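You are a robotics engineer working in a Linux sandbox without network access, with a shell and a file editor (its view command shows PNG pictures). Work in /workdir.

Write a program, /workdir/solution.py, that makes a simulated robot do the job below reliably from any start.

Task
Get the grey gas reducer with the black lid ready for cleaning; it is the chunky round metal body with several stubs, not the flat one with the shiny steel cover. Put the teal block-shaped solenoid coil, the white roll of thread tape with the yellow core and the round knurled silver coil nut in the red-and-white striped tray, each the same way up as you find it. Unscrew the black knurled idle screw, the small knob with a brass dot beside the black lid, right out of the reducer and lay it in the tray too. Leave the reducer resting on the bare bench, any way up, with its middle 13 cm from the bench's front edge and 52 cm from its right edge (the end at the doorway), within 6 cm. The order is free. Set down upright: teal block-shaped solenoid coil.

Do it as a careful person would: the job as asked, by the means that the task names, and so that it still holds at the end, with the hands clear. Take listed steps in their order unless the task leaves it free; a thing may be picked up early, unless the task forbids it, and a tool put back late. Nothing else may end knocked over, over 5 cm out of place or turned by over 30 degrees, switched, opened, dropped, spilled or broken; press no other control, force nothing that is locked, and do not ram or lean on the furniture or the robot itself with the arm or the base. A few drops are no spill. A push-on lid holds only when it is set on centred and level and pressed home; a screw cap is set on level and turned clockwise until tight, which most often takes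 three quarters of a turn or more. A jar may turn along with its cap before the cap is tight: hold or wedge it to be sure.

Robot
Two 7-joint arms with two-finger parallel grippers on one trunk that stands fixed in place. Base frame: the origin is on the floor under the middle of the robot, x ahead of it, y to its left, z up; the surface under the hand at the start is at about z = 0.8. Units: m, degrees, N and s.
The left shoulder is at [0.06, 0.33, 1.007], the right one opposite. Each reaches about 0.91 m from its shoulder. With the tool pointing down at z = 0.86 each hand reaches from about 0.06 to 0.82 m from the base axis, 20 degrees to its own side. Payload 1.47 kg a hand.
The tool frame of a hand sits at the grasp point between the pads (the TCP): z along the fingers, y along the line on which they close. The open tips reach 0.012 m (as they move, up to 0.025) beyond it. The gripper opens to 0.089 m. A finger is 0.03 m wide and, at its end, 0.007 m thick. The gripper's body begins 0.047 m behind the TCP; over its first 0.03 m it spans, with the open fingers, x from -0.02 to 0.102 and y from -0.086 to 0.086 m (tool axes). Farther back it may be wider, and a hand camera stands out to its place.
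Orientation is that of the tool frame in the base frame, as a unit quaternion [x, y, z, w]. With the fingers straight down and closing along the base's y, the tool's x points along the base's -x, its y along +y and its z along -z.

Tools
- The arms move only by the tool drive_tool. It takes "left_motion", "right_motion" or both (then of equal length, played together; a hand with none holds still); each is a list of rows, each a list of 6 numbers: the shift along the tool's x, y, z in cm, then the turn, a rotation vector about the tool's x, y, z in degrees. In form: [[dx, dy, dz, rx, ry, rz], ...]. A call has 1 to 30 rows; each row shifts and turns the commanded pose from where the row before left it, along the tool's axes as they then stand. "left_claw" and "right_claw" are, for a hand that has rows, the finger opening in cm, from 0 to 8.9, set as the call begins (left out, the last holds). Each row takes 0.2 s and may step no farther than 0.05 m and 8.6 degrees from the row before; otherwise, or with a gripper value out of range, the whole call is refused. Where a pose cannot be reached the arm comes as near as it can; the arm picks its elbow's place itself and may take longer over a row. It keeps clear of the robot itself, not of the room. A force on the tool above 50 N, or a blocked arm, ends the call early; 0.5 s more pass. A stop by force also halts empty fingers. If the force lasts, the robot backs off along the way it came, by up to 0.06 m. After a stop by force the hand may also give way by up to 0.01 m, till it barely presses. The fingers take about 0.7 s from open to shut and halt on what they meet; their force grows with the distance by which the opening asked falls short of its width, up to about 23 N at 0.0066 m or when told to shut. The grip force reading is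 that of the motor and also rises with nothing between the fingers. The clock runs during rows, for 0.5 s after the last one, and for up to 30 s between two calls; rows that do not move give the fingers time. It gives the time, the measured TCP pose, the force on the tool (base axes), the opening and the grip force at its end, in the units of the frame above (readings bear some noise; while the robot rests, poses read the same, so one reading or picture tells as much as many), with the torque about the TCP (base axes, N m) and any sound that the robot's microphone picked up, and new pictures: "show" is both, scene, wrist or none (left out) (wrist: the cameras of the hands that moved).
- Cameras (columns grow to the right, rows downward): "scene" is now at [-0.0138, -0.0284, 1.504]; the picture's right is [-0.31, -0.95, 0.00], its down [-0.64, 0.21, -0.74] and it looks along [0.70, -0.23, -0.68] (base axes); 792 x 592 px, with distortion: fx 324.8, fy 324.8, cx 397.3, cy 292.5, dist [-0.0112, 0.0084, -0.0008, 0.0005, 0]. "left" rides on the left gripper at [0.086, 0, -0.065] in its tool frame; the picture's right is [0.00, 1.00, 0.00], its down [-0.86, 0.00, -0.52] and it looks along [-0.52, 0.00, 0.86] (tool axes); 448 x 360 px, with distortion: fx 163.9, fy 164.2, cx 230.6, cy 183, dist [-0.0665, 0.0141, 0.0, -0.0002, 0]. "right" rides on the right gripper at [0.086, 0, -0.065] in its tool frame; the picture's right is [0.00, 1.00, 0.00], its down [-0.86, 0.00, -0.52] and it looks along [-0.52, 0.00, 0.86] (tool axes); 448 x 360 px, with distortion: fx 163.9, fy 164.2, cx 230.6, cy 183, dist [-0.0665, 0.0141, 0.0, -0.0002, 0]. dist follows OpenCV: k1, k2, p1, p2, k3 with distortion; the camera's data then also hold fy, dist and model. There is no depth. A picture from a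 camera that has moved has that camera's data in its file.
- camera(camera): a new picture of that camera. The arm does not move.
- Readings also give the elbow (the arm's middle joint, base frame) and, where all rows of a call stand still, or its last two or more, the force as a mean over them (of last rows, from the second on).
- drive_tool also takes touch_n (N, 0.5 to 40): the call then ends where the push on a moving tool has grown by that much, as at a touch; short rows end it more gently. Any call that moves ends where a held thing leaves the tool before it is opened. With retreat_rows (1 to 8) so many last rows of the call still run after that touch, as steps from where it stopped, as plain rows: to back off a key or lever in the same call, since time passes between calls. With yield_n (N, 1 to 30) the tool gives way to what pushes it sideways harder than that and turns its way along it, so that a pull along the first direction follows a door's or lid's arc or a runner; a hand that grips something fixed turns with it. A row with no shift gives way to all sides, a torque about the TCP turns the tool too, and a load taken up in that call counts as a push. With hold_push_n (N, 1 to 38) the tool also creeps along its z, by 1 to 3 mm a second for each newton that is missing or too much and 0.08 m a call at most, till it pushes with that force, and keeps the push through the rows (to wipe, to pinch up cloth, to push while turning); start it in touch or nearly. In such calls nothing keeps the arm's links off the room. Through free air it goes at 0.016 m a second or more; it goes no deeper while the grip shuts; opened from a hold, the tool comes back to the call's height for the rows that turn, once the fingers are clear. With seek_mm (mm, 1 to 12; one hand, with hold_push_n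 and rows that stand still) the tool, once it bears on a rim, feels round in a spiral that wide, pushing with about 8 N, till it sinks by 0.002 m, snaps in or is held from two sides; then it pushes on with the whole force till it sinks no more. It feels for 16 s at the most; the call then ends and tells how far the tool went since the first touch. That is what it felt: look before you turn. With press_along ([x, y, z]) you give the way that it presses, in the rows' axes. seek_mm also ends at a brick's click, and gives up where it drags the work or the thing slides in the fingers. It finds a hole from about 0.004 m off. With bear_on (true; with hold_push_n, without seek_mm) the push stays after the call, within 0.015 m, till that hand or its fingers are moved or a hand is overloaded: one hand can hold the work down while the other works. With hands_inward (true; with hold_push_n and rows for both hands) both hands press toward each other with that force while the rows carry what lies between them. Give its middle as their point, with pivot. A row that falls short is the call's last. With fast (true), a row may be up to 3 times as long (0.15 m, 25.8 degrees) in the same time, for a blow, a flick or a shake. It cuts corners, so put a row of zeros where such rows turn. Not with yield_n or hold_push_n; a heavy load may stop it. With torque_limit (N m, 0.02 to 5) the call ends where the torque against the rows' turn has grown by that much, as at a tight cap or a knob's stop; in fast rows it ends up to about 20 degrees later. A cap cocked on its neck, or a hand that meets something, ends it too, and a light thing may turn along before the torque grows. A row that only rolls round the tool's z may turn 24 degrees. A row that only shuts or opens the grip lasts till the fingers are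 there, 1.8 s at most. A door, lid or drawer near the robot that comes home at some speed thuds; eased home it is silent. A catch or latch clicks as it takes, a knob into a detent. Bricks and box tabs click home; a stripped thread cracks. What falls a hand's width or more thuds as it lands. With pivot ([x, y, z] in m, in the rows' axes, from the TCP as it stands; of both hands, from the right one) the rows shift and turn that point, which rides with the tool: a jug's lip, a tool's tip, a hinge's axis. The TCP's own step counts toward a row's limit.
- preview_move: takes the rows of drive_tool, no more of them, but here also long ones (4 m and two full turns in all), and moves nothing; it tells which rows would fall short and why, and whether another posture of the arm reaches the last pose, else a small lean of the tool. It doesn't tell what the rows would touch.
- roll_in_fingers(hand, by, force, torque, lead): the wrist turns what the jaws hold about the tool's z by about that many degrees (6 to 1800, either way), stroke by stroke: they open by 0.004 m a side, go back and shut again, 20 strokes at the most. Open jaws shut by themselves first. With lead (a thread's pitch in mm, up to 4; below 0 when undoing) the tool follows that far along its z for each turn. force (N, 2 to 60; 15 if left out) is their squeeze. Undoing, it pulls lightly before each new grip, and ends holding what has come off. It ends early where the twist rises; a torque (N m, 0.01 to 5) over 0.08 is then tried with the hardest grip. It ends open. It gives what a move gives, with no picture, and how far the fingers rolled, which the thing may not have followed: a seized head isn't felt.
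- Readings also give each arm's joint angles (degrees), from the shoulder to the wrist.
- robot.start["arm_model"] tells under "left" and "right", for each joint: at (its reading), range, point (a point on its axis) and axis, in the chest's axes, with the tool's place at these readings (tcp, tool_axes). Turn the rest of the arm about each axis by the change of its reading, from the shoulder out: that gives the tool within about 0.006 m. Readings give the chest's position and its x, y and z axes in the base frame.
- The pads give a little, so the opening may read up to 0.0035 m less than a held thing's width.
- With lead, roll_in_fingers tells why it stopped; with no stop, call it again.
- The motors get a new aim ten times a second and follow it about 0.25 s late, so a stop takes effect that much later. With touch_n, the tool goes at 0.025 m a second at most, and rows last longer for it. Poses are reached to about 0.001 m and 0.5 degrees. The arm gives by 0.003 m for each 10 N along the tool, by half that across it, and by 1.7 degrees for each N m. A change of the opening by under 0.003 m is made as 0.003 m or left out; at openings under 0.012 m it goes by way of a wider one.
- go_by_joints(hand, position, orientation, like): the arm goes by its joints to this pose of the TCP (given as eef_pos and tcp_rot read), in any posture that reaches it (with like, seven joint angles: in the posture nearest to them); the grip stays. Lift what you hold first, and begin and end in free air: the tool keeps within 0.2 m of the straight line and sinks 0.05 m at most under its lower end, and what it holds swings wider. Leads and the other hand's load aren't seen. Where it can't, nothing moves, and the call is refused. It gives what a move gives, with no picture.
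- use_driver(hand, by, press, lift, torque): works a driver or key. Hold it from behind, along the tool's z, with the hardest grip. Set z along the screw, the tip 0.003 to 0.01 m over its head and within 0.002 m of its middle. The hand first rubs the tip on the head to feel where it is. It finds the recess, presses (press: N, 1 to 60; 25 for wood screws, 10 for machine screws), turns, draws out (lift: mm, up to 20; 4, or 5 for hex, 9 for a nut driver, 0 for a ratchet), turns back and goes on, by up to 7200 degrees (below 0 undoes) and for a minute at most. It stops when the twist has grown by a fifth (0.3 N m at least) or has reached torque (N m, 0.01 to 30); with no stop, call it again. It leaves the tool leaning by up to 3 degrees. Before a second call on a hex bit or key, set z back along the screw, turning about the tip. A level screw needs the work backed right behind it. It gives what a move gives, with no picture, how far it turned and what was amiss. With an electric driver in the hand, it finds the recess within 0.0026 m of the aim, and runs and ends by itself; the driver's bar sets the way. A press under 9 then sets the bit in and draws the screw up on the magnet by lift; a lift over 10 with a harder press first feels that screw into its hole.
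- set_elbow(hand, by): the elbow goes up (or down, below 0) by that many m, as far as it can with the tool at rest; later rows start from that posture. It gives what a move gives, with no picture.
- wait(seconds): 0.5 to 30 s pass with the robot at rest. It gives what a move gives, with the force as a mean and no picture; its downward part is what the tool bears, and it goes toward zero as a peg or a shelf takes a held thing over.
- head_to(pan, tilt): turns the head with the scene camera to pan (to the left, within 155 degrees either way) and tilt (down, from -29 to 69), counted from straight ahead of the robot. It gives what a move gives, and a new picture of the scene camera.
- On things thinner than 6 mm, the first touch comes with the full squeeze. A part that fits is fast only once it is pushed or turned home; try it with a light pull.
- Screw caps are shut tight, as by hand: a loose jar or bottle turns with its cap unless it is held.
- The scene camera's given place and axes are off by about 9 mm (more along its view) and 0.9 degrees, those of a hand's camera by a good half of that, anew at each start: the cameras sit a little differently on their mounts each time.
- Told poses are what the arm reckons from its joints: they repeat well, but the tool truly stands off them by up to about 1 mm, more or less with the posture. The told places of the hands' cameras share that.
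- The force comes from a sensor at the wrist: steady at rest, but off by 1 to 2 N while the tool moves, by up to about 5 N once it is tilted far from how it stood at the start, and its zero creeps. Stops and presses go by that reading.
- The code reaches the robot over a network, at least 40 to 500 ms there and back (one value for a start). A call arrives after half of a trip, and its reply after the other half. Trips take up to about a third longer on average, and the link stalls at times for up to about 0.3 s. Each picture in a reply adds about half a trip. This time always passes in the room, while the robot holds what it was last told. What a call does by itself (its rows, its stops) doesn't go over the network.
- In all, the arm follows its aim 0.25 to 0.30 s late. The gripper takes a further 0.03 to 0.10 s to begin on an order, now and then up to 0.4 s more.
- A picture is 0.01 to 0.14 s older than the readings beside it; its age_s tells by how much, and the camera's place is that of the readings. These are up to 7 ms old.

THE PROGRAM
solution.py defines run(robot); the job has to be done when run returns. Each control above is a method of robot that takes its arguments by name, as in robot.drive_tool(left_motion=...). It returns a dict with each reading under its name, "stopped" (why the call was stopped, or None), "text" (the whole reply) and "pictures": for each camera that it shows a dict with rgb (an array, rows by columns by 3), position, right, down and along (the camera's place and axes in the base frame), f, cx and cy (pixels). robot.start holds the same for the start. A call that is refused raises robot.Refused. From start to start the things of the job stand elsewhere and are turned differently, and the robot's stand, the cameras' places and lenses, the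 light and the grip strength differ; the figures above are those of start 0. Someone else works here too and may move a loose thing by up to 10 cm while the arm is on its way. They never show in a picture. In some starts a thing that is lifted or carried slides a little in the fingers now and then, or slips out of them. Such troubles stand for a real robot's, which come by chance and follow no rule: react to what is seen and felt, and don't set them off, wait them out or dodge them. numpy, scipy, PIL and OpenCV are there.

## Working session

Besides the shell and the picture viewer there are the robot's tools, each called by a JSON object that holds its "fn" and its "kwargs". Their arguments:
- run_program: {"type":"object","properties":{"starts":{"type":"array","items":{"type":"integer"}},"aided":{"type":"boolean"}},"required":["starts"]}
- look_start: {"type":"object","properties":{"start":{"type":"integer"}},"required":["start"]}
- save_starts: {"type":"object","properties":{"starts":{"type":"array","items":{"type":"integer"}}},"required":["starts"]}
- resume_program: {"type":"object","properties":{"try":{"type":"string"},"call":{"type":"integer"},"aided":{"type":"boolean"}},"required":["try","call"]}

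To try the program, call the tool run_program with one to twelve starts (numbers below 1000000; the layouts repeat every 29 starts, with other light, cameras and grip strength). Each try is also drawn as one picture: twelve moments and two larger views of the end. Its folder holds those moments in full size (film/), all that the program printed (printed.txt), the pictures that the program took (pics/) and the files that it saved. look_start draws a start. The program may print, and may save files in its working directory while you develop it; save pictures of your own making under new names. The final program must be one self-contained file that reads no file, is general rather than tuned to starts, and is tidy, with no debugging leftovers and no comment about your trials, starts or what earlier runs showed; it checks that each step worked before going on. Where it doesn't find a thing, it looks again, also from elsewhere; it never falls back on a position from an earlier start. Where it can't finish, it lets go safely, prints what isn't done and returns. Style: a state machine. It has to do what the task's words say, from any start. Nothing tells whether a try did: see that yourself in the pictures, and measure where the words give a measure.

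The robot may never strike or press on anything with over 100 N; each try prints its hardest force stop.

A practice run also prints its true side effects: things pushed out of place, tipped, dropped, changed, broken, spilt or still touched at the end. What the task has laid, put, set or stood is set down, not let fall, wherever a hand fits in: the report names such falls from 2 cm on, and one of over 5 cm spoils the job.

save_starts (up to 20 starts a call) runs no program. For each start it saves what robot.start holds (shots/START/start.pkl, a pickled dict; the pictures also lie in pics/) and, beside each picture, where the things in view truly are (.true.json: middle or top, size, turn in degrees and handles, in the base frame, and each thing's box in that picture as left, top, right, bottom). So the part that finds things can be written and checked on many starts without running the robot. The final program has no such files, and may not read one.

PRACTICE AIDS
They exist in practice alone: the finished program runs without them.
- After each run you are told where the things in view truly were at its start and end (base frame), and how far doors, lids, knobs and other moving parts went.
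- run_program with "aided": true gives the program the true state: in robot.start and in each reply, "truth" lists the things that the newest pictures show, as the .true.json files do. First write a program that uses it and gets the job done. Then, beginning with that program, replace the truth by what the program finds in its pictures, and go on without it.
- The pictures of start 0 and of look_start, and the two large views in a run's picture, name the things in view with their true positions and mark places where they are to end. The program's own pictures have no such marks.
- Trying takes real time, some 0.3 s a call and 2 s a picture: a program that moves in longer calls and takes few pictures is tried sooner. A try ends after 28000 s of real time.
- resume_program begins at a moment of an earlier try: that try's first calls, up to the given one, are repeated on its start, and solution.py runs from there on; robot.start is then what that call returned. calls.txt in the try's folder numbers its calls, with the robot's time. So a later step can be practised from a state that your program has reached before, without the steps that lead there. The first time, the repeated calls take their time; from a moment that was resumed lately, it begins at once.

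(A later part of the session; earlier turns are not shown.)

```bash
cd /workdir && ls -la . src dev && cat src/00_head.py src/05_things.py
```

```text
.:
total 76
drwxr-xr-x  8 agent agent  4096 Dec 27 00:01 .
drwxr-xr-x 22 root  root   4096 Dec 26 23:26 ..
drwxr-xr-x  2 agent agent  4096 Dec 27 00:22 dev
drwxr-xr-x  2 agent agent  4096 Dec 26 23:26 pics
drwxr-xr-x 25 agent agent  4096 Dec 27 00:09 runs
drwxr-xr-x 42 agent agent  4096 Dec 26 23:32 shots
-rw-r--r--  1 agent agent 42976 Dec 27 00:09 solution.py
drwxr-xr-x  2 agent agent  4096 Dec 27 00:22 src
drwxr-xr-x  3 agent agent  4096 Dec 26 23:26 start0

dev:
total 3456
drwxr-xr-x 2 agent agent    4096 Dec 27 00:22 .
drwxr-xr-x 8 agent agent    4096 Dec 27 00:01 ..
-rw-r--r-- 1 agent agent     488 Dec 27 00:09 aid.py
-rw-r--r-- 1 agent agent    2923 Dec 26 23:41 base.py
-rw-r--r-- 1 agent agent     595 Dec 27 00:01 build.py
-rw-r--r-- 1 agent agent     293 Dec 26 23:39 c9.pkl
-rw-r--r-- 1 agent agent    3536 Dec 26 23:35 cam.py
-rw-r--r-- 1 agent agent    1979 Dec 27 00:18 data.py
-rw-r--r-- 1 agent agent    2341 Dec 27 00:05 devhead.py
-rw-r--r-- 1 agent agent    1118 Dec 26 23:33 e1.py
-rw-r--r-- 1 agent agent     800 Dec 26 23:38 e2.py
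-rw-r--r-- 1 agent agent     989 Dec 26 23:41 e3.py
-rw-r--r-- 1 agent agent     910 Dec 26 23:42 e4.py
-rw-r--r-- 1 agent agent    1218 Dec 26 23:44 e5.py
-rw-r--r-- 1 agent agent    1357 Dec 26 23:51 e6.py
-rw-r--r-- 1 agent agent    1382 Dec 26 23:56 e7.py
-rw-r--r-- 1 agent agent    1988 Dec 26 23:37 kin.py
-rw-r--r-- 1 agent agent   52567 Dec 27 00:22 lib.py
-rw-r--r-- 1 agent agent     367 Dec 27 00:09 logs.py
-rw-r--r-- 1 agent agent 2353695 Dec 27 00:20 m.png
-rw-r--r-- 1 agent agent    1113 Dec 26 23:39 model.py
-rw-r--r-- 1 agent agent    1044 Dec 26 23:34 mont.py
-rw-r--r-- 1 agent agent    1332 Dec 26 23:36 t1.py
-rw-r--r-- 1 agent agent     810 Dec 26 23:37 t2.py
-rw-r--r-- 1 agent agent    1057 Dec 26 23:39 t3.py
-rw-r--r-- 1 agent agent     877 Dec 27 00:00 t4.py
-rw-r--r-- 1 agent agent    1509 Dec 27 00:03 t5.py
-rw-r--r-- 1 agent agent    2124 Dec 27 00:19 t6.py
-rw-r--r-- 1 agent agent    1102 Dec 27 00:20 t7.py
-rw-r--r-- 1 agent agent    1923 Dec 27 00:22 t8.py
-rw-r--r-- 1 agent agent     478 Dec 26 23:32 tab.py
-rw-r--r-- 1 agent agent     590 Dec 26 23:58 tab2.py
-rw-r--r-- 1 agent agent 1005723 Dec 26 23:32 z.png

src:
total 72
drwxr-xr-x 2 agent agent  4096 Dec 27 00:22 .
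drwxr-xr-x 8 agent agent  4096 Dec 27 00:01 ..
-rw-r--r-- 1 agent agent  3263 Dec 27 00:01 00_head.py
-rw-r--r-- 1 agent agent  5455 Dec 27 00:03 05_things.py
-rw-r--r-- 1 agent agent 11895 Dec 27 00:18 10_arm.py
-rw-r--r-- 1 agent agent  5803 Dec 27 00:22 20_view.py
-rw-r--r-- 1 agent agent  5425 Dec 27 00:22 30_match.py
-rw-r--r-- 1 agent agent  5076 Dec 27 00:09 40_plan.py
-rw-r--r-- 1 agent agent 12819 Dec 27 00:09 50_job.py
"""Gets the gas reducer ready for cleaning: small parts and idle screw into the tray, reducer to its place."""
import itertools
from collections import Counter, namedtuple
from enum import Enum, auto

import cv2
import numpy as np
from scipy import ndimage
from scipy.optimize import least_squares, minimize
from scipy.spatial import cKDTree
from scipy.spatial.transform import Rotation

BENCH_Z = 0.8
MAT_Z = BENCH_Z + 0.005
GOAL_FROM_CORNER = np.array([0.13, 0.52])  # from the front edge, from the right edge
UP = np.array([0.0, 0.0, 1.0])
STILL = [0.0] * 6

Pose = namedtuple("Pose", "p R")
Spot = namedtuple("Spot", "xy z yaw")  # where a thing stands: its axis, the height of its foot, its heading


class Setback(Exception):
    """A step did not come out as planned."""


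# ---------------------------------------------------------------- geometry

def unit(v):
    v = np.asarray(v, float)
    return v / np.linalg.norm(v, axis=-1, keepdims=True)


def wrap(angle, period=360.0):
    return (angle + period / 2) % period - period / 2


def level(azimuth):
    """The level unit vector that points to this azimuth."""
    return np.array([np.cos(np.radians(azimuth)), np.sin(np.radians(azimuth)), 0.0])


def azimuth_of(v):
    return float(np.degrees(np.arctan2(v[1], v[0])))


def turn_about(axis, angle):
    x, y, z = axis
    k = np.array([[0, -z, y], [z, 0, -x], [-y, x, 0]])
    a = np.radians(angle)
    return np.eye(3) + np.sin(a) * k + (1 - np.cos(a)) * k @ k


def rz(angle):
    return turn_about(UP, angle)


def rotation_vector(R):
    return Rotation.from_matrix(R).as_rotvec(degrees=True)


def frame(z, x):
    z = unit(z)
    x = unit(x - z * (z @ x))
    return np.column_stack([x, np.cross(z, x), z])


def downward(heading, tilt=0.0):
    """Fingers down, hand camera toward heading; a tilt lifts the camera and points the fingers that way."""
    t = np.radians(tilt)
    return frame(np.sin(t) * level(heading) - np.cos(t) * UP, level(heading))


def swing(z):
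    """The shortest rotation that takes straight down to z."""
    axis = np.cross(-UP, z)
    if np.linalg.norm(axis) < 1e-6:
        return np.eye(3)
    return turn_about(unit(axis), np.degrees(np.arccos(np.clip(-z[2], -1, 1))))


def heading_of(R):
    return azimuth_of(swing(R[:, 2]).T @ R[:, 0])


def shifted(pose, by):
    return Pose(pose.p + by, pose.R)


def at_height(pose, z):
    return Pose(np.append(pose.p[:2], z), pose.R)


def backed(pose, distance):
    return shifted(pose, -distance * pose.R[:, 2])


def gap(a, b):
    """Distance and angle between two poses."""
    return np.linalg.norm(a.p - b.p), np.linalg.norm(rotation_vector(a.R.T @ b.R))


def between(a, b, step, turn, yaw=None):
    """Poses on the straight way from a to b; yaw is the change of heading, by default the shortest."""
    start = heading_of(a.R)
    if yaw is None:
        yaw = wrap(heading_of(b.R) - start)
    lean = np.degrees(np.arccos(np.clip(a.R[:, 2] @ b.R[:, 2], -1, 1)))
    count = int(np.ceil(max(np.linalg.norm(b.p - a.p) / step, (abs(yaw) + 1.3 * lean) / turn, 1)))
    return [Pose(a.p + (b.p - a.p) * t,
                 swing(unit(a.R[:, 2] * (1 - t) + b.R[:, 2] * t)) @ downward(start + yaw * t))
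            for t in np.arange(1, count + 1) / count]


# ---------------------------------------------------------------- the things

Part = namedtuple("Part", "width height slot")  # slot: its place in the tray, along and across
PARTS = {"tape": Part(0.054, 0.016, (0.002, 0.0)),
         "coil": Part(0.036, 0.039, (-0.048, 0.0)),
         "nut": Part(0.019, 0.013, (0.058, 0.022))}
SCREW_SLOT = (0.062, -0.014)
TRAY_FLOOR, TRAY_RIM = 0.002, 0.021
TRAY_INSIDE, TRAY_OUTSIDE = np.array([0.085, 0.045]), np.array([0.094, 0.054])  # half lengths

# The reducer's own frame: origin in its middle, z along the stubs and the screw, the lid facing -y. It rests on the
# rim of its drum and two rear pins, which gives it this tilt and this height of its middle.
REDUCER_TILT, REDUCER_RISE = 61.0, 0.052
KNOB_TOP = np.array([0.0718, -0.0342, 0.0645])
KNOB_WIDTH, SCREW_LENGTH, SCREW_PITCH = 0.0186, 0.032, 0.001
DRUM_GRIP, DRUM_WIDTH = np.array([0.004, -0.026, 0.035]), 0.075
# Its cylinders in mm: the axis, the other two coordinates of the axis, the two ends, the radius, the finish.
REDUCER_CYLINDERS = [
    ("y", (3.5, -20.5), -48, 2, 69, "metal"), ("y", (3.5, -20.5), 2, 6, 72, "metal"),
    ("y", (3.5, -20.5), -58, -48, 66, "black"),
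    ("y", (71.8, 18.5), -59, 4, 13.7, "metal"), ("y", (71.8, 18.5), -63.5, -59, 7, "brass"),
    ("z", (71.8, -34.2), 18, 46, 10.5, "metal"), ("z", (71.8, -34.2), 50, 64.5, 9.3, "black"),
    ("z", (40.5, -23), 30, 53, 14, "metal"), ("z", (40.5, -23), 53, 93, 7.8, "metal"),
    ("z", (-33.5, -23), 30, 53, 14, "metal"), ("z", (-33.5, -23), 53, 93, 7.8, "metal"),
    ("z", (3.5, -23), 45, 66, 12.5, "metal"),
    ("z", (-70, -26), 0, 55, 13, "metal"), ("z", (-70, -26), 55, 94, 6, "metal"),
    ("y", (32.3, 10.5), 6, 30, 8, "metal"), ("y", (32.3, 10.5), 30, 63.5, 4, "metal"),
    ("y", (-25, 10), 6, 30, 10, "metal"), ("y", (-25, 10), 30, 62, 4, "brass"),
] + [("y", (3.5 + 73.3 * np.cos(a), -20.5 + 73.3 * np.sin(a)), -55, 6, 5, "metal")
     for a in np.radians(np.arange(0, 360, 60))]


def reducer_frame(spot):
    R = rz(spot.yaw) @ turn_about((1, 0, 0), -REDUCER_TILT)
    return Pose(np.append(spot.xy, spot.z + REDUCER_RISE), R)


def spot_frame(spot):
    return Pose(np.append(spot.xy, spot.z), rz(spot.yaw))


def placed(points, pose):
    return points @ pose.R.T + pose.p


def cylinder_surface(radius, low, high, spacing):
    """Points and normals on a cylinder round the z axis."""
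    def ring(r):
        a = np.linspace(0, 2 * np.pi, max(int(2 * np.pi * r / spacing), 1 if r == 0 else 6), endpoint=False)
        return np.column_stack([np.cos(a), np.sin(a), np.zeros(len(a))])

    points, normals = [], []
    for z in np.linspace(low, high, int((high - low) / spacing) + 2):
        normals.append(ring(radius))
        points.append(radius * normals[-1] + z * UP)
    for r in np.linspace(0, radius, int(radius / spacing) + 2)[:-1]:
        for z, sign in ((low, -1), (high, 1)):
            points.append(r * ring(r) + z * UP)
            normals.append(np.tile(sign * UP, (len(points[-1]), 1)))
    return np.vstack(points), np.vstack(normals)


def box_surface(low, high, spacing=0.003):
    axes = [np.linspace(a, b, int((b - a) / spacing) + 2) for a, b in zip(low, high)]
    grid = np.stack(np.meshgrid(*axes), -1).reshape(-1, 3)
    return grid[(np.isclose(grid, low) | np.isclose(grid, high)).any(1)]


def reducer_surface():
    points = []
    for axis, (a, b), low, high, radius, _ in REDUCER_CYLINDERS:
        shell = cylinder_surface(radius, low, high, 4.0)[0] + [a, b, 0]
        points.append(shell[:, [0, 2, 1]] if axis == "y" else shell)
    return np.vstack(points) / 1000


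def tray_surface():
    (a, b), (c, d) = TRAY_INSIDE, TRAY_OUTSIDE
    walls = [box_surface((a, -d, 0.004), (c, d, TRAY_RIM)), box_surface((-c, b, 0.004), (c, d, TRAY_RIM))]
    return np.vstack(walls + [wall * [-1, -1, 1] for wall in walls])


# Surfaces in the frame of each thing's Spot; the coil's terminals point along its x.
SHAPES = {
    "tape": cylinder_surface(0.0275, 0.0, 0.016, 0.003)[0],
    "nut": cylinder_surface(0.010, 0.0, 0.013, 0.003)[0],
    "coil": np.vstack([box_surface((-0.018, -0.018, 0.0), (0.018, 0.018, 0.039)),
                       box_surface((0.018, -0.010, 0.010), (0.033, 0.010, 0.030))]),
    "screw": cylinder_surface(0.018, 0.0, 0.019, 0.003)[0],
    "tray": tray_surface(),
    "reducer": placed(reducer_surface(), reducer_frame(Spot(np.zeros(2), 0.0, 0.0))),
}


class Obstacles:
    """The surfaces of known things, for keeping clear of them."""

    def __init__(self, spots):
        surfaces = [placed(SHAPES[name], spot_frame(spot)) for name, spot in spots.items()]
        self.tree = cKDTree(np.vstack(surfaces + [np.zeros((1, 3))]))

    def clearance(self, spheres, poses):
        """The least distance of the spheres (x, y, z, radius) from any thing, over these poses."""
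        centres = np.stack([placed(spheres[:, :3], pose) for pose in poses])
        return float((np.minimum(self.tree.query(centres, distance_upper_bound=0.1)[0], 0.1) - spheres[:, 3]).min())


def as_spheres(points, every=5):
    return np.column_stack([points[::every], np.zeros(len(points[::every]))])


def relative(pose, base):
    return Pose(base.R.T @ (pose.p - base.p), base.R.T @ pose.R)


def compose(base, pose):
    return Pose(base.p + base.R @ pose.p, base.R @ pose.R)


def in_tray(spot, tray):
    offset = relative(spot_frame(spot), spot_frame(tray)).p
    return bool((abs(offset[:2]) < TRAY_INSIDE).all())
```

```bash
cd /workdir && cat src/10_arm.py
```

```text
# ---------------------------------------------------------------- the arms

CAMERA_PLACE = np.array([0.086, 0.0, -0.065])
CAMERA_AXIS = unit([-0.518, 0.0, 0.855])
WIDE_OPEN = 0.089


def fingertip(opening):
    """How far the tips reach beyond the TCP: the fingers swing forward as they shut."""
    return np.sqrt(0.055 ** 2 - (opening / 2 - 0.009) ** 2) - 0.030


def hand_shape(opening):
    """Fingers, knuckles, body, camera and wrist as spheres (x, y, z, radius) in the tool frame."""
    half, tip = min(opening, WIDE_OPEN) / 2, fingertip(min(opening, WIDE_OPEN))
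    spheres = [(x, side * (half + r), z, r) for x in (-0.011, 0.0, 0.011) for side in (-1, 1)
               for z, r in ((tip - 0.004, 0.004), (tip - 0.014, 0.005), (tip - 0.026, 0.007), (tip - 0.040, 0.009))]
    spheres += [(0.0, y, -0.067, 0.020) for y in np.linspace(-1, 1, 7) * (half + 0.022)]
    spheres += [(x, y, -0.062, 0.015) for x in (0.035, 0.06, 0.087) for y in (-0.012, 0.012)]
    spheres += [(0.0, y, z, 0.040) for y in (-0.02, 0.02) for z in (-0.10, -0.13)]
    spheres += [(0.0, 0.0, z, 0.048) for z in (-0.17, -0.21, -0.25)]
    return np.array(spheres)


def looking_at(target, eye, heading):
    """The tool pose whose camera is at eye and looks at target."""
    R = frame(np.asarray(target) - eye, level(heading)) @ frame(CAMERA_AXIS, level(0)).T
    return Pose(np.asarray(eye) - R @ CAMERA_PLACE, R)


class Link:
    """The robot together with its newest readings."""

    def __init__(self, robot):
        self.robot = robot
        self.reading = robot.start

    def call(self, control, **arguments):
        try:
            self.reading = getattr(self.robot, control)(**arguments)
        except self.robot.Refused as refusal:
            raise Setback(f"{control} was refused: {refusal}") from refusal
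        dev_reply(self.reading)  #DEV
        return self.reading


class Arm:
    """One arm: its kinematics, its moves and its camera."""

    def __init__(self, link, name):
        self.link, self.name = link, name
        self.side = 1 if name == "left" else -1
        start = link.robot.start
        model = start["arm_model"][name]
        axes, chest = np.array(start["chest axes"]).T, np.array(start["chest position"])
        self.zero = np.array(model["at"], float)
        self.limits = np.array(model["range"], float)
        self.points = np.array(model["point"]) @ axes.T + chest
        self.axes = unit(np.array(model["axis"]) @ axes.T)
        self.tool = Pose(axes @ model["tcp"] + chest, axes @ np.array(model["tool_axes"]).T)
        self.shoulder = self.points[0]
        self.ready = Pose(self.shoulder + 0.45 * level(-25 * self.side) + 0.06 * UP, downward(-25 * self.side))
        self.rest = Pose(self.shoulder + 0.45 * level(35 * self.side) + 0.09 * UP, downward(35 * self.side))
        self.camera_error = None

    # readings

    def read(self, key):
        return np.array(self.link.reading[f"{self.name}_{key}"], float)

    @property
    def pose(self):
        return Pose(self.read("eef_pos"), Rotation.from_quat(self.read("tcp_rot")).as_matrix())

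    @property
    def joints(self):
        return self.read("joint angles")

    @property
    def opening(self):
        return float(self.read("opening"))

    @property
    def force(self):
        return self.read("mean force" if f"{self.name}_mean force" in self.link.reading else "force")

    def look(self, load=None):
        """A new picture of the hand's camera; load is the surface of a held thing, in the tool frame."""
        picture = self.link.robot.camera(camera=self.name)["pictures"][self.name]
        pieces = hand_outline(self.opening) + ([] if load is None else [load])
        return View(picture, [placed(piece, self.pose) for piece in pieces], self.camera_error)

    # kinematics

    def forward(self, joints):
        R, shift, points, axes = np.eye(3), np.zeros(3), [], []
        for axis, point, angle in zip(self.axes, self.points, joints - self.zero):
            points.append(R @ point + shift)
            axes.append(R @ axis)
            turn = turn_about(axis, angle)
            shift = shift + R @ (point - turn @ point)
            R = R @ turn
        return Pose(R @ self.tool.p + shift, R @ self.tool.R), np.array(points), np.array(axes)

    def inverse(self, pose, joints, rounds=30):
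        """Joint angles near the given ones that reach the pose clear of all limits, or None."""
        low, high = self.limits[:, 0] + 5, self.limits[:, 1] - 5
        low[3], high[3] = 33, 168  # the elbow neither stretched nor folded shut
        for _ in range(rounds):
            now, points, axes = self.forward(joints)
            error = np.concatenate([pose.p - now.p, 0.25 * np.radians(rotation_vector(pose.R @ now.R.T))])
            if np.linalg.norm(error) < 5e-4:
                return joints
            jacobian = np.vstack([np.cross(axes, now.p - points).T, 0.25 * axes.T])
            for _ in range(3):
                step = np.degrees(jacobian.T @ np.linalg.solve(jacobian @ jacobian.T + 2e-4 * np.eye(6), error))
                blocked = ((joints <= low) & (step < 0)) | ((joints >= high) & (step > 0))
                if not blocked.any():
                    break
                jacobian[:, blocked] = 0
            joints = np.clip(joints + step * min(1, 20 / max(abs(step).max(), 1e-9)), low, high)
        return None

    def bearing(self, pose):
        """The azimuth of the wrist as seen from the shoulder."""
        return azimuth_of(backed(pose, 0.25).p - self.shoulder)

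    def posture(self, pose):
        """An elbow-up posture for the pose, or None."""
        bearing = self.bearing(pose)
        roll = np.clip(wrap(8 + self.side * (heading_of(pose.R) - bearing)), -160, 160)
        joints = self.inverse(pose, np.array([-self.side * bearing, 20, 0, 105, 0, 60, roll]))
        return None if joints is None or joints[5] < -20 or abs(joints[2]) > 100 else joints

    def winding(self, pose, joints):
        """The heading of the pose, counted on through full turns as the last joint is."""
        expected = self.bearing(pose) + self.side * (joints[6] - 8)
        return expected + wrap(heading_of(pose.R) - expected)

    def follows(self, poses, joints):
        """The posture after following these poses from the given one, or None if one is out of reach."""
        for pose in poses:
            if joints is not None:
                joints = self.inverse(pose, joints, rounds=15)
        return joints

    # moves

    def rows(self, rows, opening=None, **options):
        """Plays rows; returns why they were stopped, or None."""
        options[f"{self.name}_motion"] = rows
        if opening is not None:
            options[f"{self.name}_claw"] = round(100 * min(opening, WIDE_OPEN), 2)
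        return self.link.call("drive_tool", **options)["stopped"]

    def play(self, poses, opening=None, **options):
        """Goes through the poses, one a row; returns why it was stopped, or None."""
        (p, R), rows = self.pose, []
        for pose in poses:
            shift = np.round(100 * R.T @ (pose.p - p), 2)
            turn = np.round(rotation_vector(R.T @ pose.R), 2)
            rows.append([*shift.tolist(), *turn.tolist()])
            p, R = p + R @ shift / 100, R @ Rotation.from_rotvec(turn, degrees=True).as_matrix()
        for first in range(0, len(rows), 30):
            stopped = self.rows(rows[first:first + 30], opening, **options)
            if stopped:
                return stopped
        return None

    def go(self, goal, step=0.04, turn=7.0, yaw=None, opening=None):
        """A straight move through free air."""
        self.arrive(between(self.pose, goal, step, turn, yaw), opening)

    def arrive(self, poses, opening=None):
        stopped = self.play(poses, opening)
        distance, angle = gap(self.pose, poses[-1])
        log('   go', self.name, poses[-1].p.round(3), 'err %.1f mm %.1f deg' % (distance * 1000, angle), self.joints.round().astype(int), stopped or (self.link.reading['text'][:300] if distance > 0.006 else '')) if stopped or distance > 0.002 or angle > 1 else None  #DEV
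        if stopped or distance > 0.008 or angle > 4:
            raise Setback(stopped or f"the {self.name} hand fell short of its aim")

    def feel(self, goal, force=2.5):
        """Creeps toward the goal; returns whether something was touched on the way."""
        return bool(self.play(between(self.pose, goal, 0.003, 2.0), touch_n=force))

    def grip(self, opening):
        self.rows([STILL] * 5, opening)
        return self.opening

    def within_reach(self, pose):
        """The pose, drawn in toward the shoulder as far as it takes to reach it."""
        inward = -level(azimuth_of(pose.p - self.shoulder))
        drawn = (shifted(pose, distance * inward) for distance in np.arange(0.0, 0.3, 0.04))
        return next((near for near in drawn if self.posture(near) is not None), pose)

    def route(self, goal, obstacles, shape):
        """The lowest way to the goal that the arm can follow with room to spare round the hand."""
        here, joints = self.pose, self.posture(goal)
        if joints is None:
            raise Setback(f"the {self.name} hand cannot reach its aim")
        yaw = self.winding(goal, joints) - self.winding(here, self.joints)
        wanted = min(0.035, obstacles.clearance(shape, [here, goal]) - 0.002)
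        ways = []
        for rise in (None, 0.0, 0.04, 0.08, 0.13, 0.19):
            if rise is None:
                way = between(here, goal, 0.035, 7.0, yaw)
            else:
                height = max(here.p[2], goal.p[2]) + rise
                leave, reach = (self.within_reach(at_height(pose, height)) for pose in (here, goal))
                way = (between(here, leave, 0.03, 7.0) + [leave] + between(leave, reach, 0.035, 7.0, yaw)
                       + [reach] + between(reach, goal, 0.03, 7.0))
            ways.append((obstacles.clearance(shape, way), way))
            if ways[-1][0] >= wanted and self.follows(way[1::2], self.joints) is not None:
                return way
        for room, way in sorted(ways, key=lambda option: -option[0]):
            if room > 0.004 and self.follows(way[1::2], self.joints) is not None:
                return way
        raise Setback(f"the {self.name} hand has no free way to its aim")

    def travel(self, goal, obstacles, opening=None, load=np.zeros((0, 4))):
        """Goes to a pose in free air, round the things that are known."""
        shape = np.vstack([hand_shape(max(self.opening, opening or 0.0)), load])
        self.arrive(self.route(goal, obstacles, shape), opening)

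    def jump(self, goal):
        """Goes by the joints from one pose high above the bench to another, ending with the elbow up."""
        joints = self.posture(goal)
        if joints is None:
            raise Setback(f"the {self.name} hand cannot reach its aim")
        stopped = self.link.call("go_by_joints", hand=self.name, position=goal.p.tolist(), like=joints.tolist(),
                                 orientation=Rotation.from_matrix(goal.R).as_quat().tolist())["stopped"]
        log('   jump', self.joints.round(), joints.round(), gap(self.pose, goal)) if abs(self.joints - joints).max() > 25 or gap(self.pose, goal)[0] > 0.003 else None  #DEV
        if stopped:
            raise Setback(stopped)

    def unwind(self, obstacles, always=False):
        """Brings the elbow back up if the shoulder has wound itself toward its limits."""
        if always or max(abs(self.joints[0]), abs(self.joints[2])) > 100:
            log('   unwind', self.joints.round())  #DEV
            self.play(self.route(self.ready, obstacles, hand_shape(self.opening)))
            self.jump(self.ready)

    def park(self, obstacles):
        if gap(self.pose, self.rest)[0] > 0.02:
            self.unwind(obstacles)
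            self.travel(self.rest, obstacles)
```

```bash
cd /workdir && cat src/20_view.py src/30_match.py
```

```text
# ---------------------------------------------------------------- pictures

def hand_outline(opening):
    """The corners of the convex pieces of the gripper that its own camera sees, in the tool frame."""
    half, tip = min(opening, WIDE_OPEN) / 2, fingertip(min(opening, WIDE_OPEN))
    pieces = []
    for side in (-1, 1):
        for corners in (((half - 0.001, tip + 0.001), (half + 0.009, tip + 0.001), (half - 0.002, tip - 0.045),
                         (half + 0.016, tip - 0.045)),
                        ((half - 0.002, tip - 0.039), (half + 0.019, tip - 0.039), (0.008, -0.066),
                         (half + 0.036, -0.066))):
            pieces.append(np.array([(x, side * y, z) for x in (-0.017, 0.017) for y, z in corners]))
    return pieces + [np.array(list(itertools.product((-0.037, 0.037), (-0.07, 0.07), (-0.048, -0.075))))]


class View:
    """A picture with the camera that took it; hidden lists convex things (as points) that block its sight."""

    def __init__(self, picture, hidden, error=None):
        self.rgb = np.ascontiguousarray(picture["rgb"], np.uint8)
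        self.K = np.array([[picture["f"], 0, picture["cx"]],
                           [0, picture.get("fy", picture["f"]), picture["cy"]], [0, 0, 1]], float)
        self.dist = np.array(picture.get("dist", np.zeros(5)), float)
        u, _, vt = np.linalg.svd(np.column_stack([picture["right"], picture["down"], picture["along"]]))
        self.told = Pose(np.array(picture["position"], float), u @ vt)
        red, green, blue = np.moveaxis(cv2.GaussianBlur(np.float32(self.rgb), (0, 0), 0.6) + 8, -1, 0)
        self.tones = np.log(np.dstack([(red + green + blue) / 3, (red + green) / (2 * blue), red / green]))
        self.hidden = hidden
        self.correct(np.zeros(6) if error is None else error)

    def correct(self, error):
        """Applies the camera's mounting error: a shift and a rotation vector in its own axes."""
        self.p, self.R = compose(self.told, Pose(error[:3], Rotation.from_rotvec(error[3:]).as_matrix()))
        self.free = np.zeros(self.rgb.shape[:2], np.float32)
        self.free[2:-2, 2:-2] = 1
        for points in self.hidden:
            cv2.fillConvexPoly(self.free, cv2.convexHull(self.project(points).astype(np.int32)), 0)

    def sample(self, points):
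        """The tones (light, yellow, red) at a table of points, and whether each of them is in sight."""
        pixels = np.float32(self.project(points))
        return (cv2.remap(self.tones, pixels, None, cv2.INTER_LINEAR),
                cv2.remap(self.free, pixels, None, cv2.INTER_LINEAR))

    def project(self, points):
        q = (points - self.p) @ self.R
        depth = np.maximum(q[..., 2], 1e-3)
        x, y = np.clip(q[..., 0] / depth, -3, 3), np.clip(q[..., 1] / depth, -3, 3)
        k1, k2, p1, p2 = self.dist[:4]
        r2 = x * x + y * y
        gain = 1 + k1 * r2 + k2 * r2 * r2
        u = x * gain + 2 * p1 * x * y + p2 * (r2 + 2 * x * x)
        v = y * gain + p1 * (r2 + 2 * y * y) + 2 * p2 * x * y
        return np.stack([u * self.K[0, 0] + self.K[0, 2], v * self.K[1, 1] + self.K[1, 2]], -1)

    def directions(self, pixels):
        """The lines of sight through these pixels, in the camera's axes."""
        flat = cv2.undistortPointsIter(np.asarray(pixels, float).reshape(-1, 1, 2), self.K, self.dist, None, None,
                                       (cv2.TERM_CRITERIA_COUNT, 20, 0)).reshape(-1, 2)
        return np.column_stack([flat, np.ones(len(flat))])


def matched_directions(views):
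    """For each pair of views, the lines of sight to the details that both show."""
    sift, details = cv2.SIFT_create(1200, contrastThreshold=0.012), []
    for view in views:
        grey = cv2.cvtColor(view.rgb, cv2.COLOR_RGB2GRAY)
        grey = np.uint8(255 * np.clip(grey / np.percentile(grey, 99.5), 0, 1) ** 0.6)
        points, descriptors = sift.detectAndCompute(grey, cv2.erode(np.uint8(view.free), np.ones((21, 21))))
        if len(points) >= 10:
            pixels = np.array([point.pt for point in points]) - 0.25  # SIFT's places are a quarter pixel off
            details.append((view.told, view.directions(pixels), descriptors))
    for (a, rays_a, of_a), (b, rays_b, of_b) in itertools.combinations(details, 2):
        pairs = np.array([(best.queryIdx, best.trainIdx) for best, second in cv2.BFMatcher().knnMatch(of_a, of_b, 2)
                          if best.distance < 0.72 * second.distance])
        if len(pairs) and np.linalg.norm(a.p - b.p) > 0.02:
            yield a, b, rays_a[pairs[:, 0]], rays_b[pairs[:, 1]]


def mounting_error(views):
    """How a hand's camera really sits: the correction that makes the lines of sight to common details meet."""
    matches, scale = list(matched_directions(views)), np.repeat([0.005, 0.01], 3)

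    def misses(x):
        mount = Pose(x[:3] * scale[0], Rotation.from_rotvec(x[3:] * scale[3]).as_matrix())
        pixels = [0.3 * x]
        for a, b, rays_a, rays_b in matches:
            a, b = compose(a, mount), compose(b, mount)
            normal_a, normal_b = np.cross(b.p - a.p, rays_a @ a.R.T), np.cross(b.p - a.p, rays_b @ b.R.T)
            slope = np.hypot(*(np.linalg.norm((n @ c.R)[:, :2], axis=1) for n, c in ((normal_b, a), (normal_a, b))))
            pixels.append((normal_a * (rays_b @ b.R.T)).sum(1) / slope * views[0].K[0, 0])
        return np.concatenate(pixels)

    x = np.zeros(6)
    for tolerance in (2.0, 0.6, 0.3):
        x = least_squares(misses, x, loss="cauchy", f_scale=tolerance).x
    log('   calib', (abs(misses(x)) < 0.7).sum(), len(misses(x)), (x * scale * [1000, 1000, 1000, 57.3, 57.3, 57.3]).round(2))  #DEV
    if (abs(misses(x)) < 0.7).sum() < 100:
        raise Setback("too few details were seen twice to calibrate the camera")
    return x * scale


# ---------------------------------------------------------------- matching edges

# A thing is known by its edges. Each sample of an edge has a point, the direction out of its face, the face's normal,
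# the change of tones to expect (as weights), and whether it only shows where the face is on the thing's outline.
Edges = namedtuple("Edges", "points outward facing contrast outline")
LIGHT, YELLOW, RED = np.eye(3)
X, Y, Z = np.eye(3)


def edge_samples(points, outward, facing, contrast, outline):
    count = len(points)
    return Edges(np.asarray(points) / 1000, np.broadcast_to(outward, (count, 3)), np.tile(facing, (count, 1)),
                 np.tile(contrast, (count, 1)), np.full(count, outline))


def circle(centre, facing, radius, contrast, count=20, outline=False):
    """The edge of a round face; sizes in mm."""
    axes, angles = frame(facing, Y if abs(facing[0]) > 0.9 else X), np.arange(count) * 2 * np.pi / count
    outward = np.outer(np.cos(angles), axes[:, 0]) + np.outer(np.sin(angles), axes[:, 1])
    return edge_samples(np.array(centre) + radius * outward, outward, facing, contrast, outline)


def line(start, end, outward, facing, contrast, count, outline=False):
    return edge_samples(np.linspace(start, end, count), outward, facing, contrast, outline)


def rectangle(centre, u, v, contrast, count, outline=False):
    """The edge of the face that spans centre ± u ± v; sizes in mm."""
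    centre, facing = np.array(centre, float), unit(np.cross(u, v))
    return joined(*(line(centre + out - 0.8 * along, centre + out + 0.8 * along, unit(out), facing, contrast, count,
                         outline) for out, along in ((u, v), (-u, v), (v, u), (-v, u))))


def joined(*edges):
    return Edges(*(np.concatenate(column) for column in zip(*edges)))


def moved(edges, pose):
    return edges._replace(points=placed(edges.points, pose), outward=edges.outward @ pose.R.T,
                          facing=edges.facing @ pose.R.T)


def agreement(edges, poses, views, spread=0.0):
    """For each pose, how well the edges show in the views: 1 for all of them clearly, 0 for chance."""
    turns = np.array([pose.R.T for pose in poses])
    points = edges.points @ turns + np.array([pose.p for pose in poses])[:, None]
    outward, facing = edges.outward @ turns, edges.facing @ turns
    total, seen = 0.0, 0.1 * len(edges.points)
    for view in views:
        distance = np.linalg.norm(view.p - points, axis=-1, keepdims=True)
        toward = (view.p - points) / distance
        reach = outward * np.maximum(spread, 1.2 * distance / view.K[0, 0])
        (inside, free_inside), (outside, free_outside) = view.sample(points - reach), view.sample(points + reach)
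        weight = free_inside * free_outside * np.clip(3 * (facing * toward).sum(-1) - 0.5, 0, 1)
        weight = weight * np.where(edges.outline, np.clip(0.5 - 4 * (outward * toward).sum(-1), 0, 1), 1)
        total = total + (weight * np.tanh(((inside - outside) * edges.contrast).sum(-1))).sum(1)
        seen = seen + weight.sum(1)
    return total / seen


def refine(edges, pose, views, freedom, spread=0.0):
    """Climbs to the best agreement nearby. freedom names what may change: x, y, z, and a, b, c for turns about them."""
    size = np.sqrt(((edges.points - edges.points.mean(0)) ** 2).sum(1).mean())
    pivot = edges.points.mean(0)
    axes = np.eye(6)[["xyzabc".index(letter) for letter in freedom]]
    pairs = [a + sign * b for a, b in itertools.combinations(axes, 2) for sign in (-1, 1)]
    moves = np.vstack([axes, *pairs])
    moves = np.vstack([np.zeros(6), moves, -moves])
    step = max(spread, 0.001)
    for _ in range(60):
        turned = Rotation.from_rotvec(moves[:, 3:] * step / size).as_matrix() @ pose.R
        poses = [Pose(pose.p + step * move[:3] + (pose.R - R) @ pivot, R) for move, R in zip(moves, turned)]
        scores = agreement(edges, poses, views, spread)
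        best = int(np.argmax(scores))
        pose = poses[best]
        if best == 0:
            step /= 2
            if step < max(spread / 3, 0.00012):
                break
    return pose, float(scores[best])


def scan(edges, views, low, high, height, spread, count):
    """The best few places between the corners low and high for edges that lie flat at this height."""
    cell = 0.7 * spread
    margin = int(abs(edges.points[:, :2]).max() / cell) + 3
    xs, ys = (np.arange(a - margin * cell, b + margin * cell, cell) for a, b in zip(low, high))
    grid = np.stack([*np.meshgrid(xs, ys, indexing="ij"), np.full((len(xs), len(ys)), height)], -1)
    samples = [view.sample(grid) for view in views]
    seen = sum(free for _, free in samples)
    tones = sum(tones * free[..., None] for tones, free in samples) / np.maximum(seen, 1e-3)[..., None]
    tones[seen < 0.9] = np.nan

    def window(offset):
        i, j = margin + np.round(offset[:2] / cell).astype(int)
        return tones[i:i + len(xs) - 2 * margin, j:j + len(ys) - 2 * margin]

    score = sum(np.nan_to_num(np.tanh((window(point - spread * out) - window(point + spread * out)) @ contrast))
                for point, out, contrast in zip(edges.points, edges.outward, np.float32(edges.contrast)))
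    peaks = np.argwhere((score == ndimage.maximum_filter(score, 7)) & (score > 0.15 * len(edges.points)))
    peaks = peaks[np.argsort(-score[tuple(peaks.T)])[:count]] + margin
    return [np.array([xs[i], ys[j], height]) for i, j in peaks]
```

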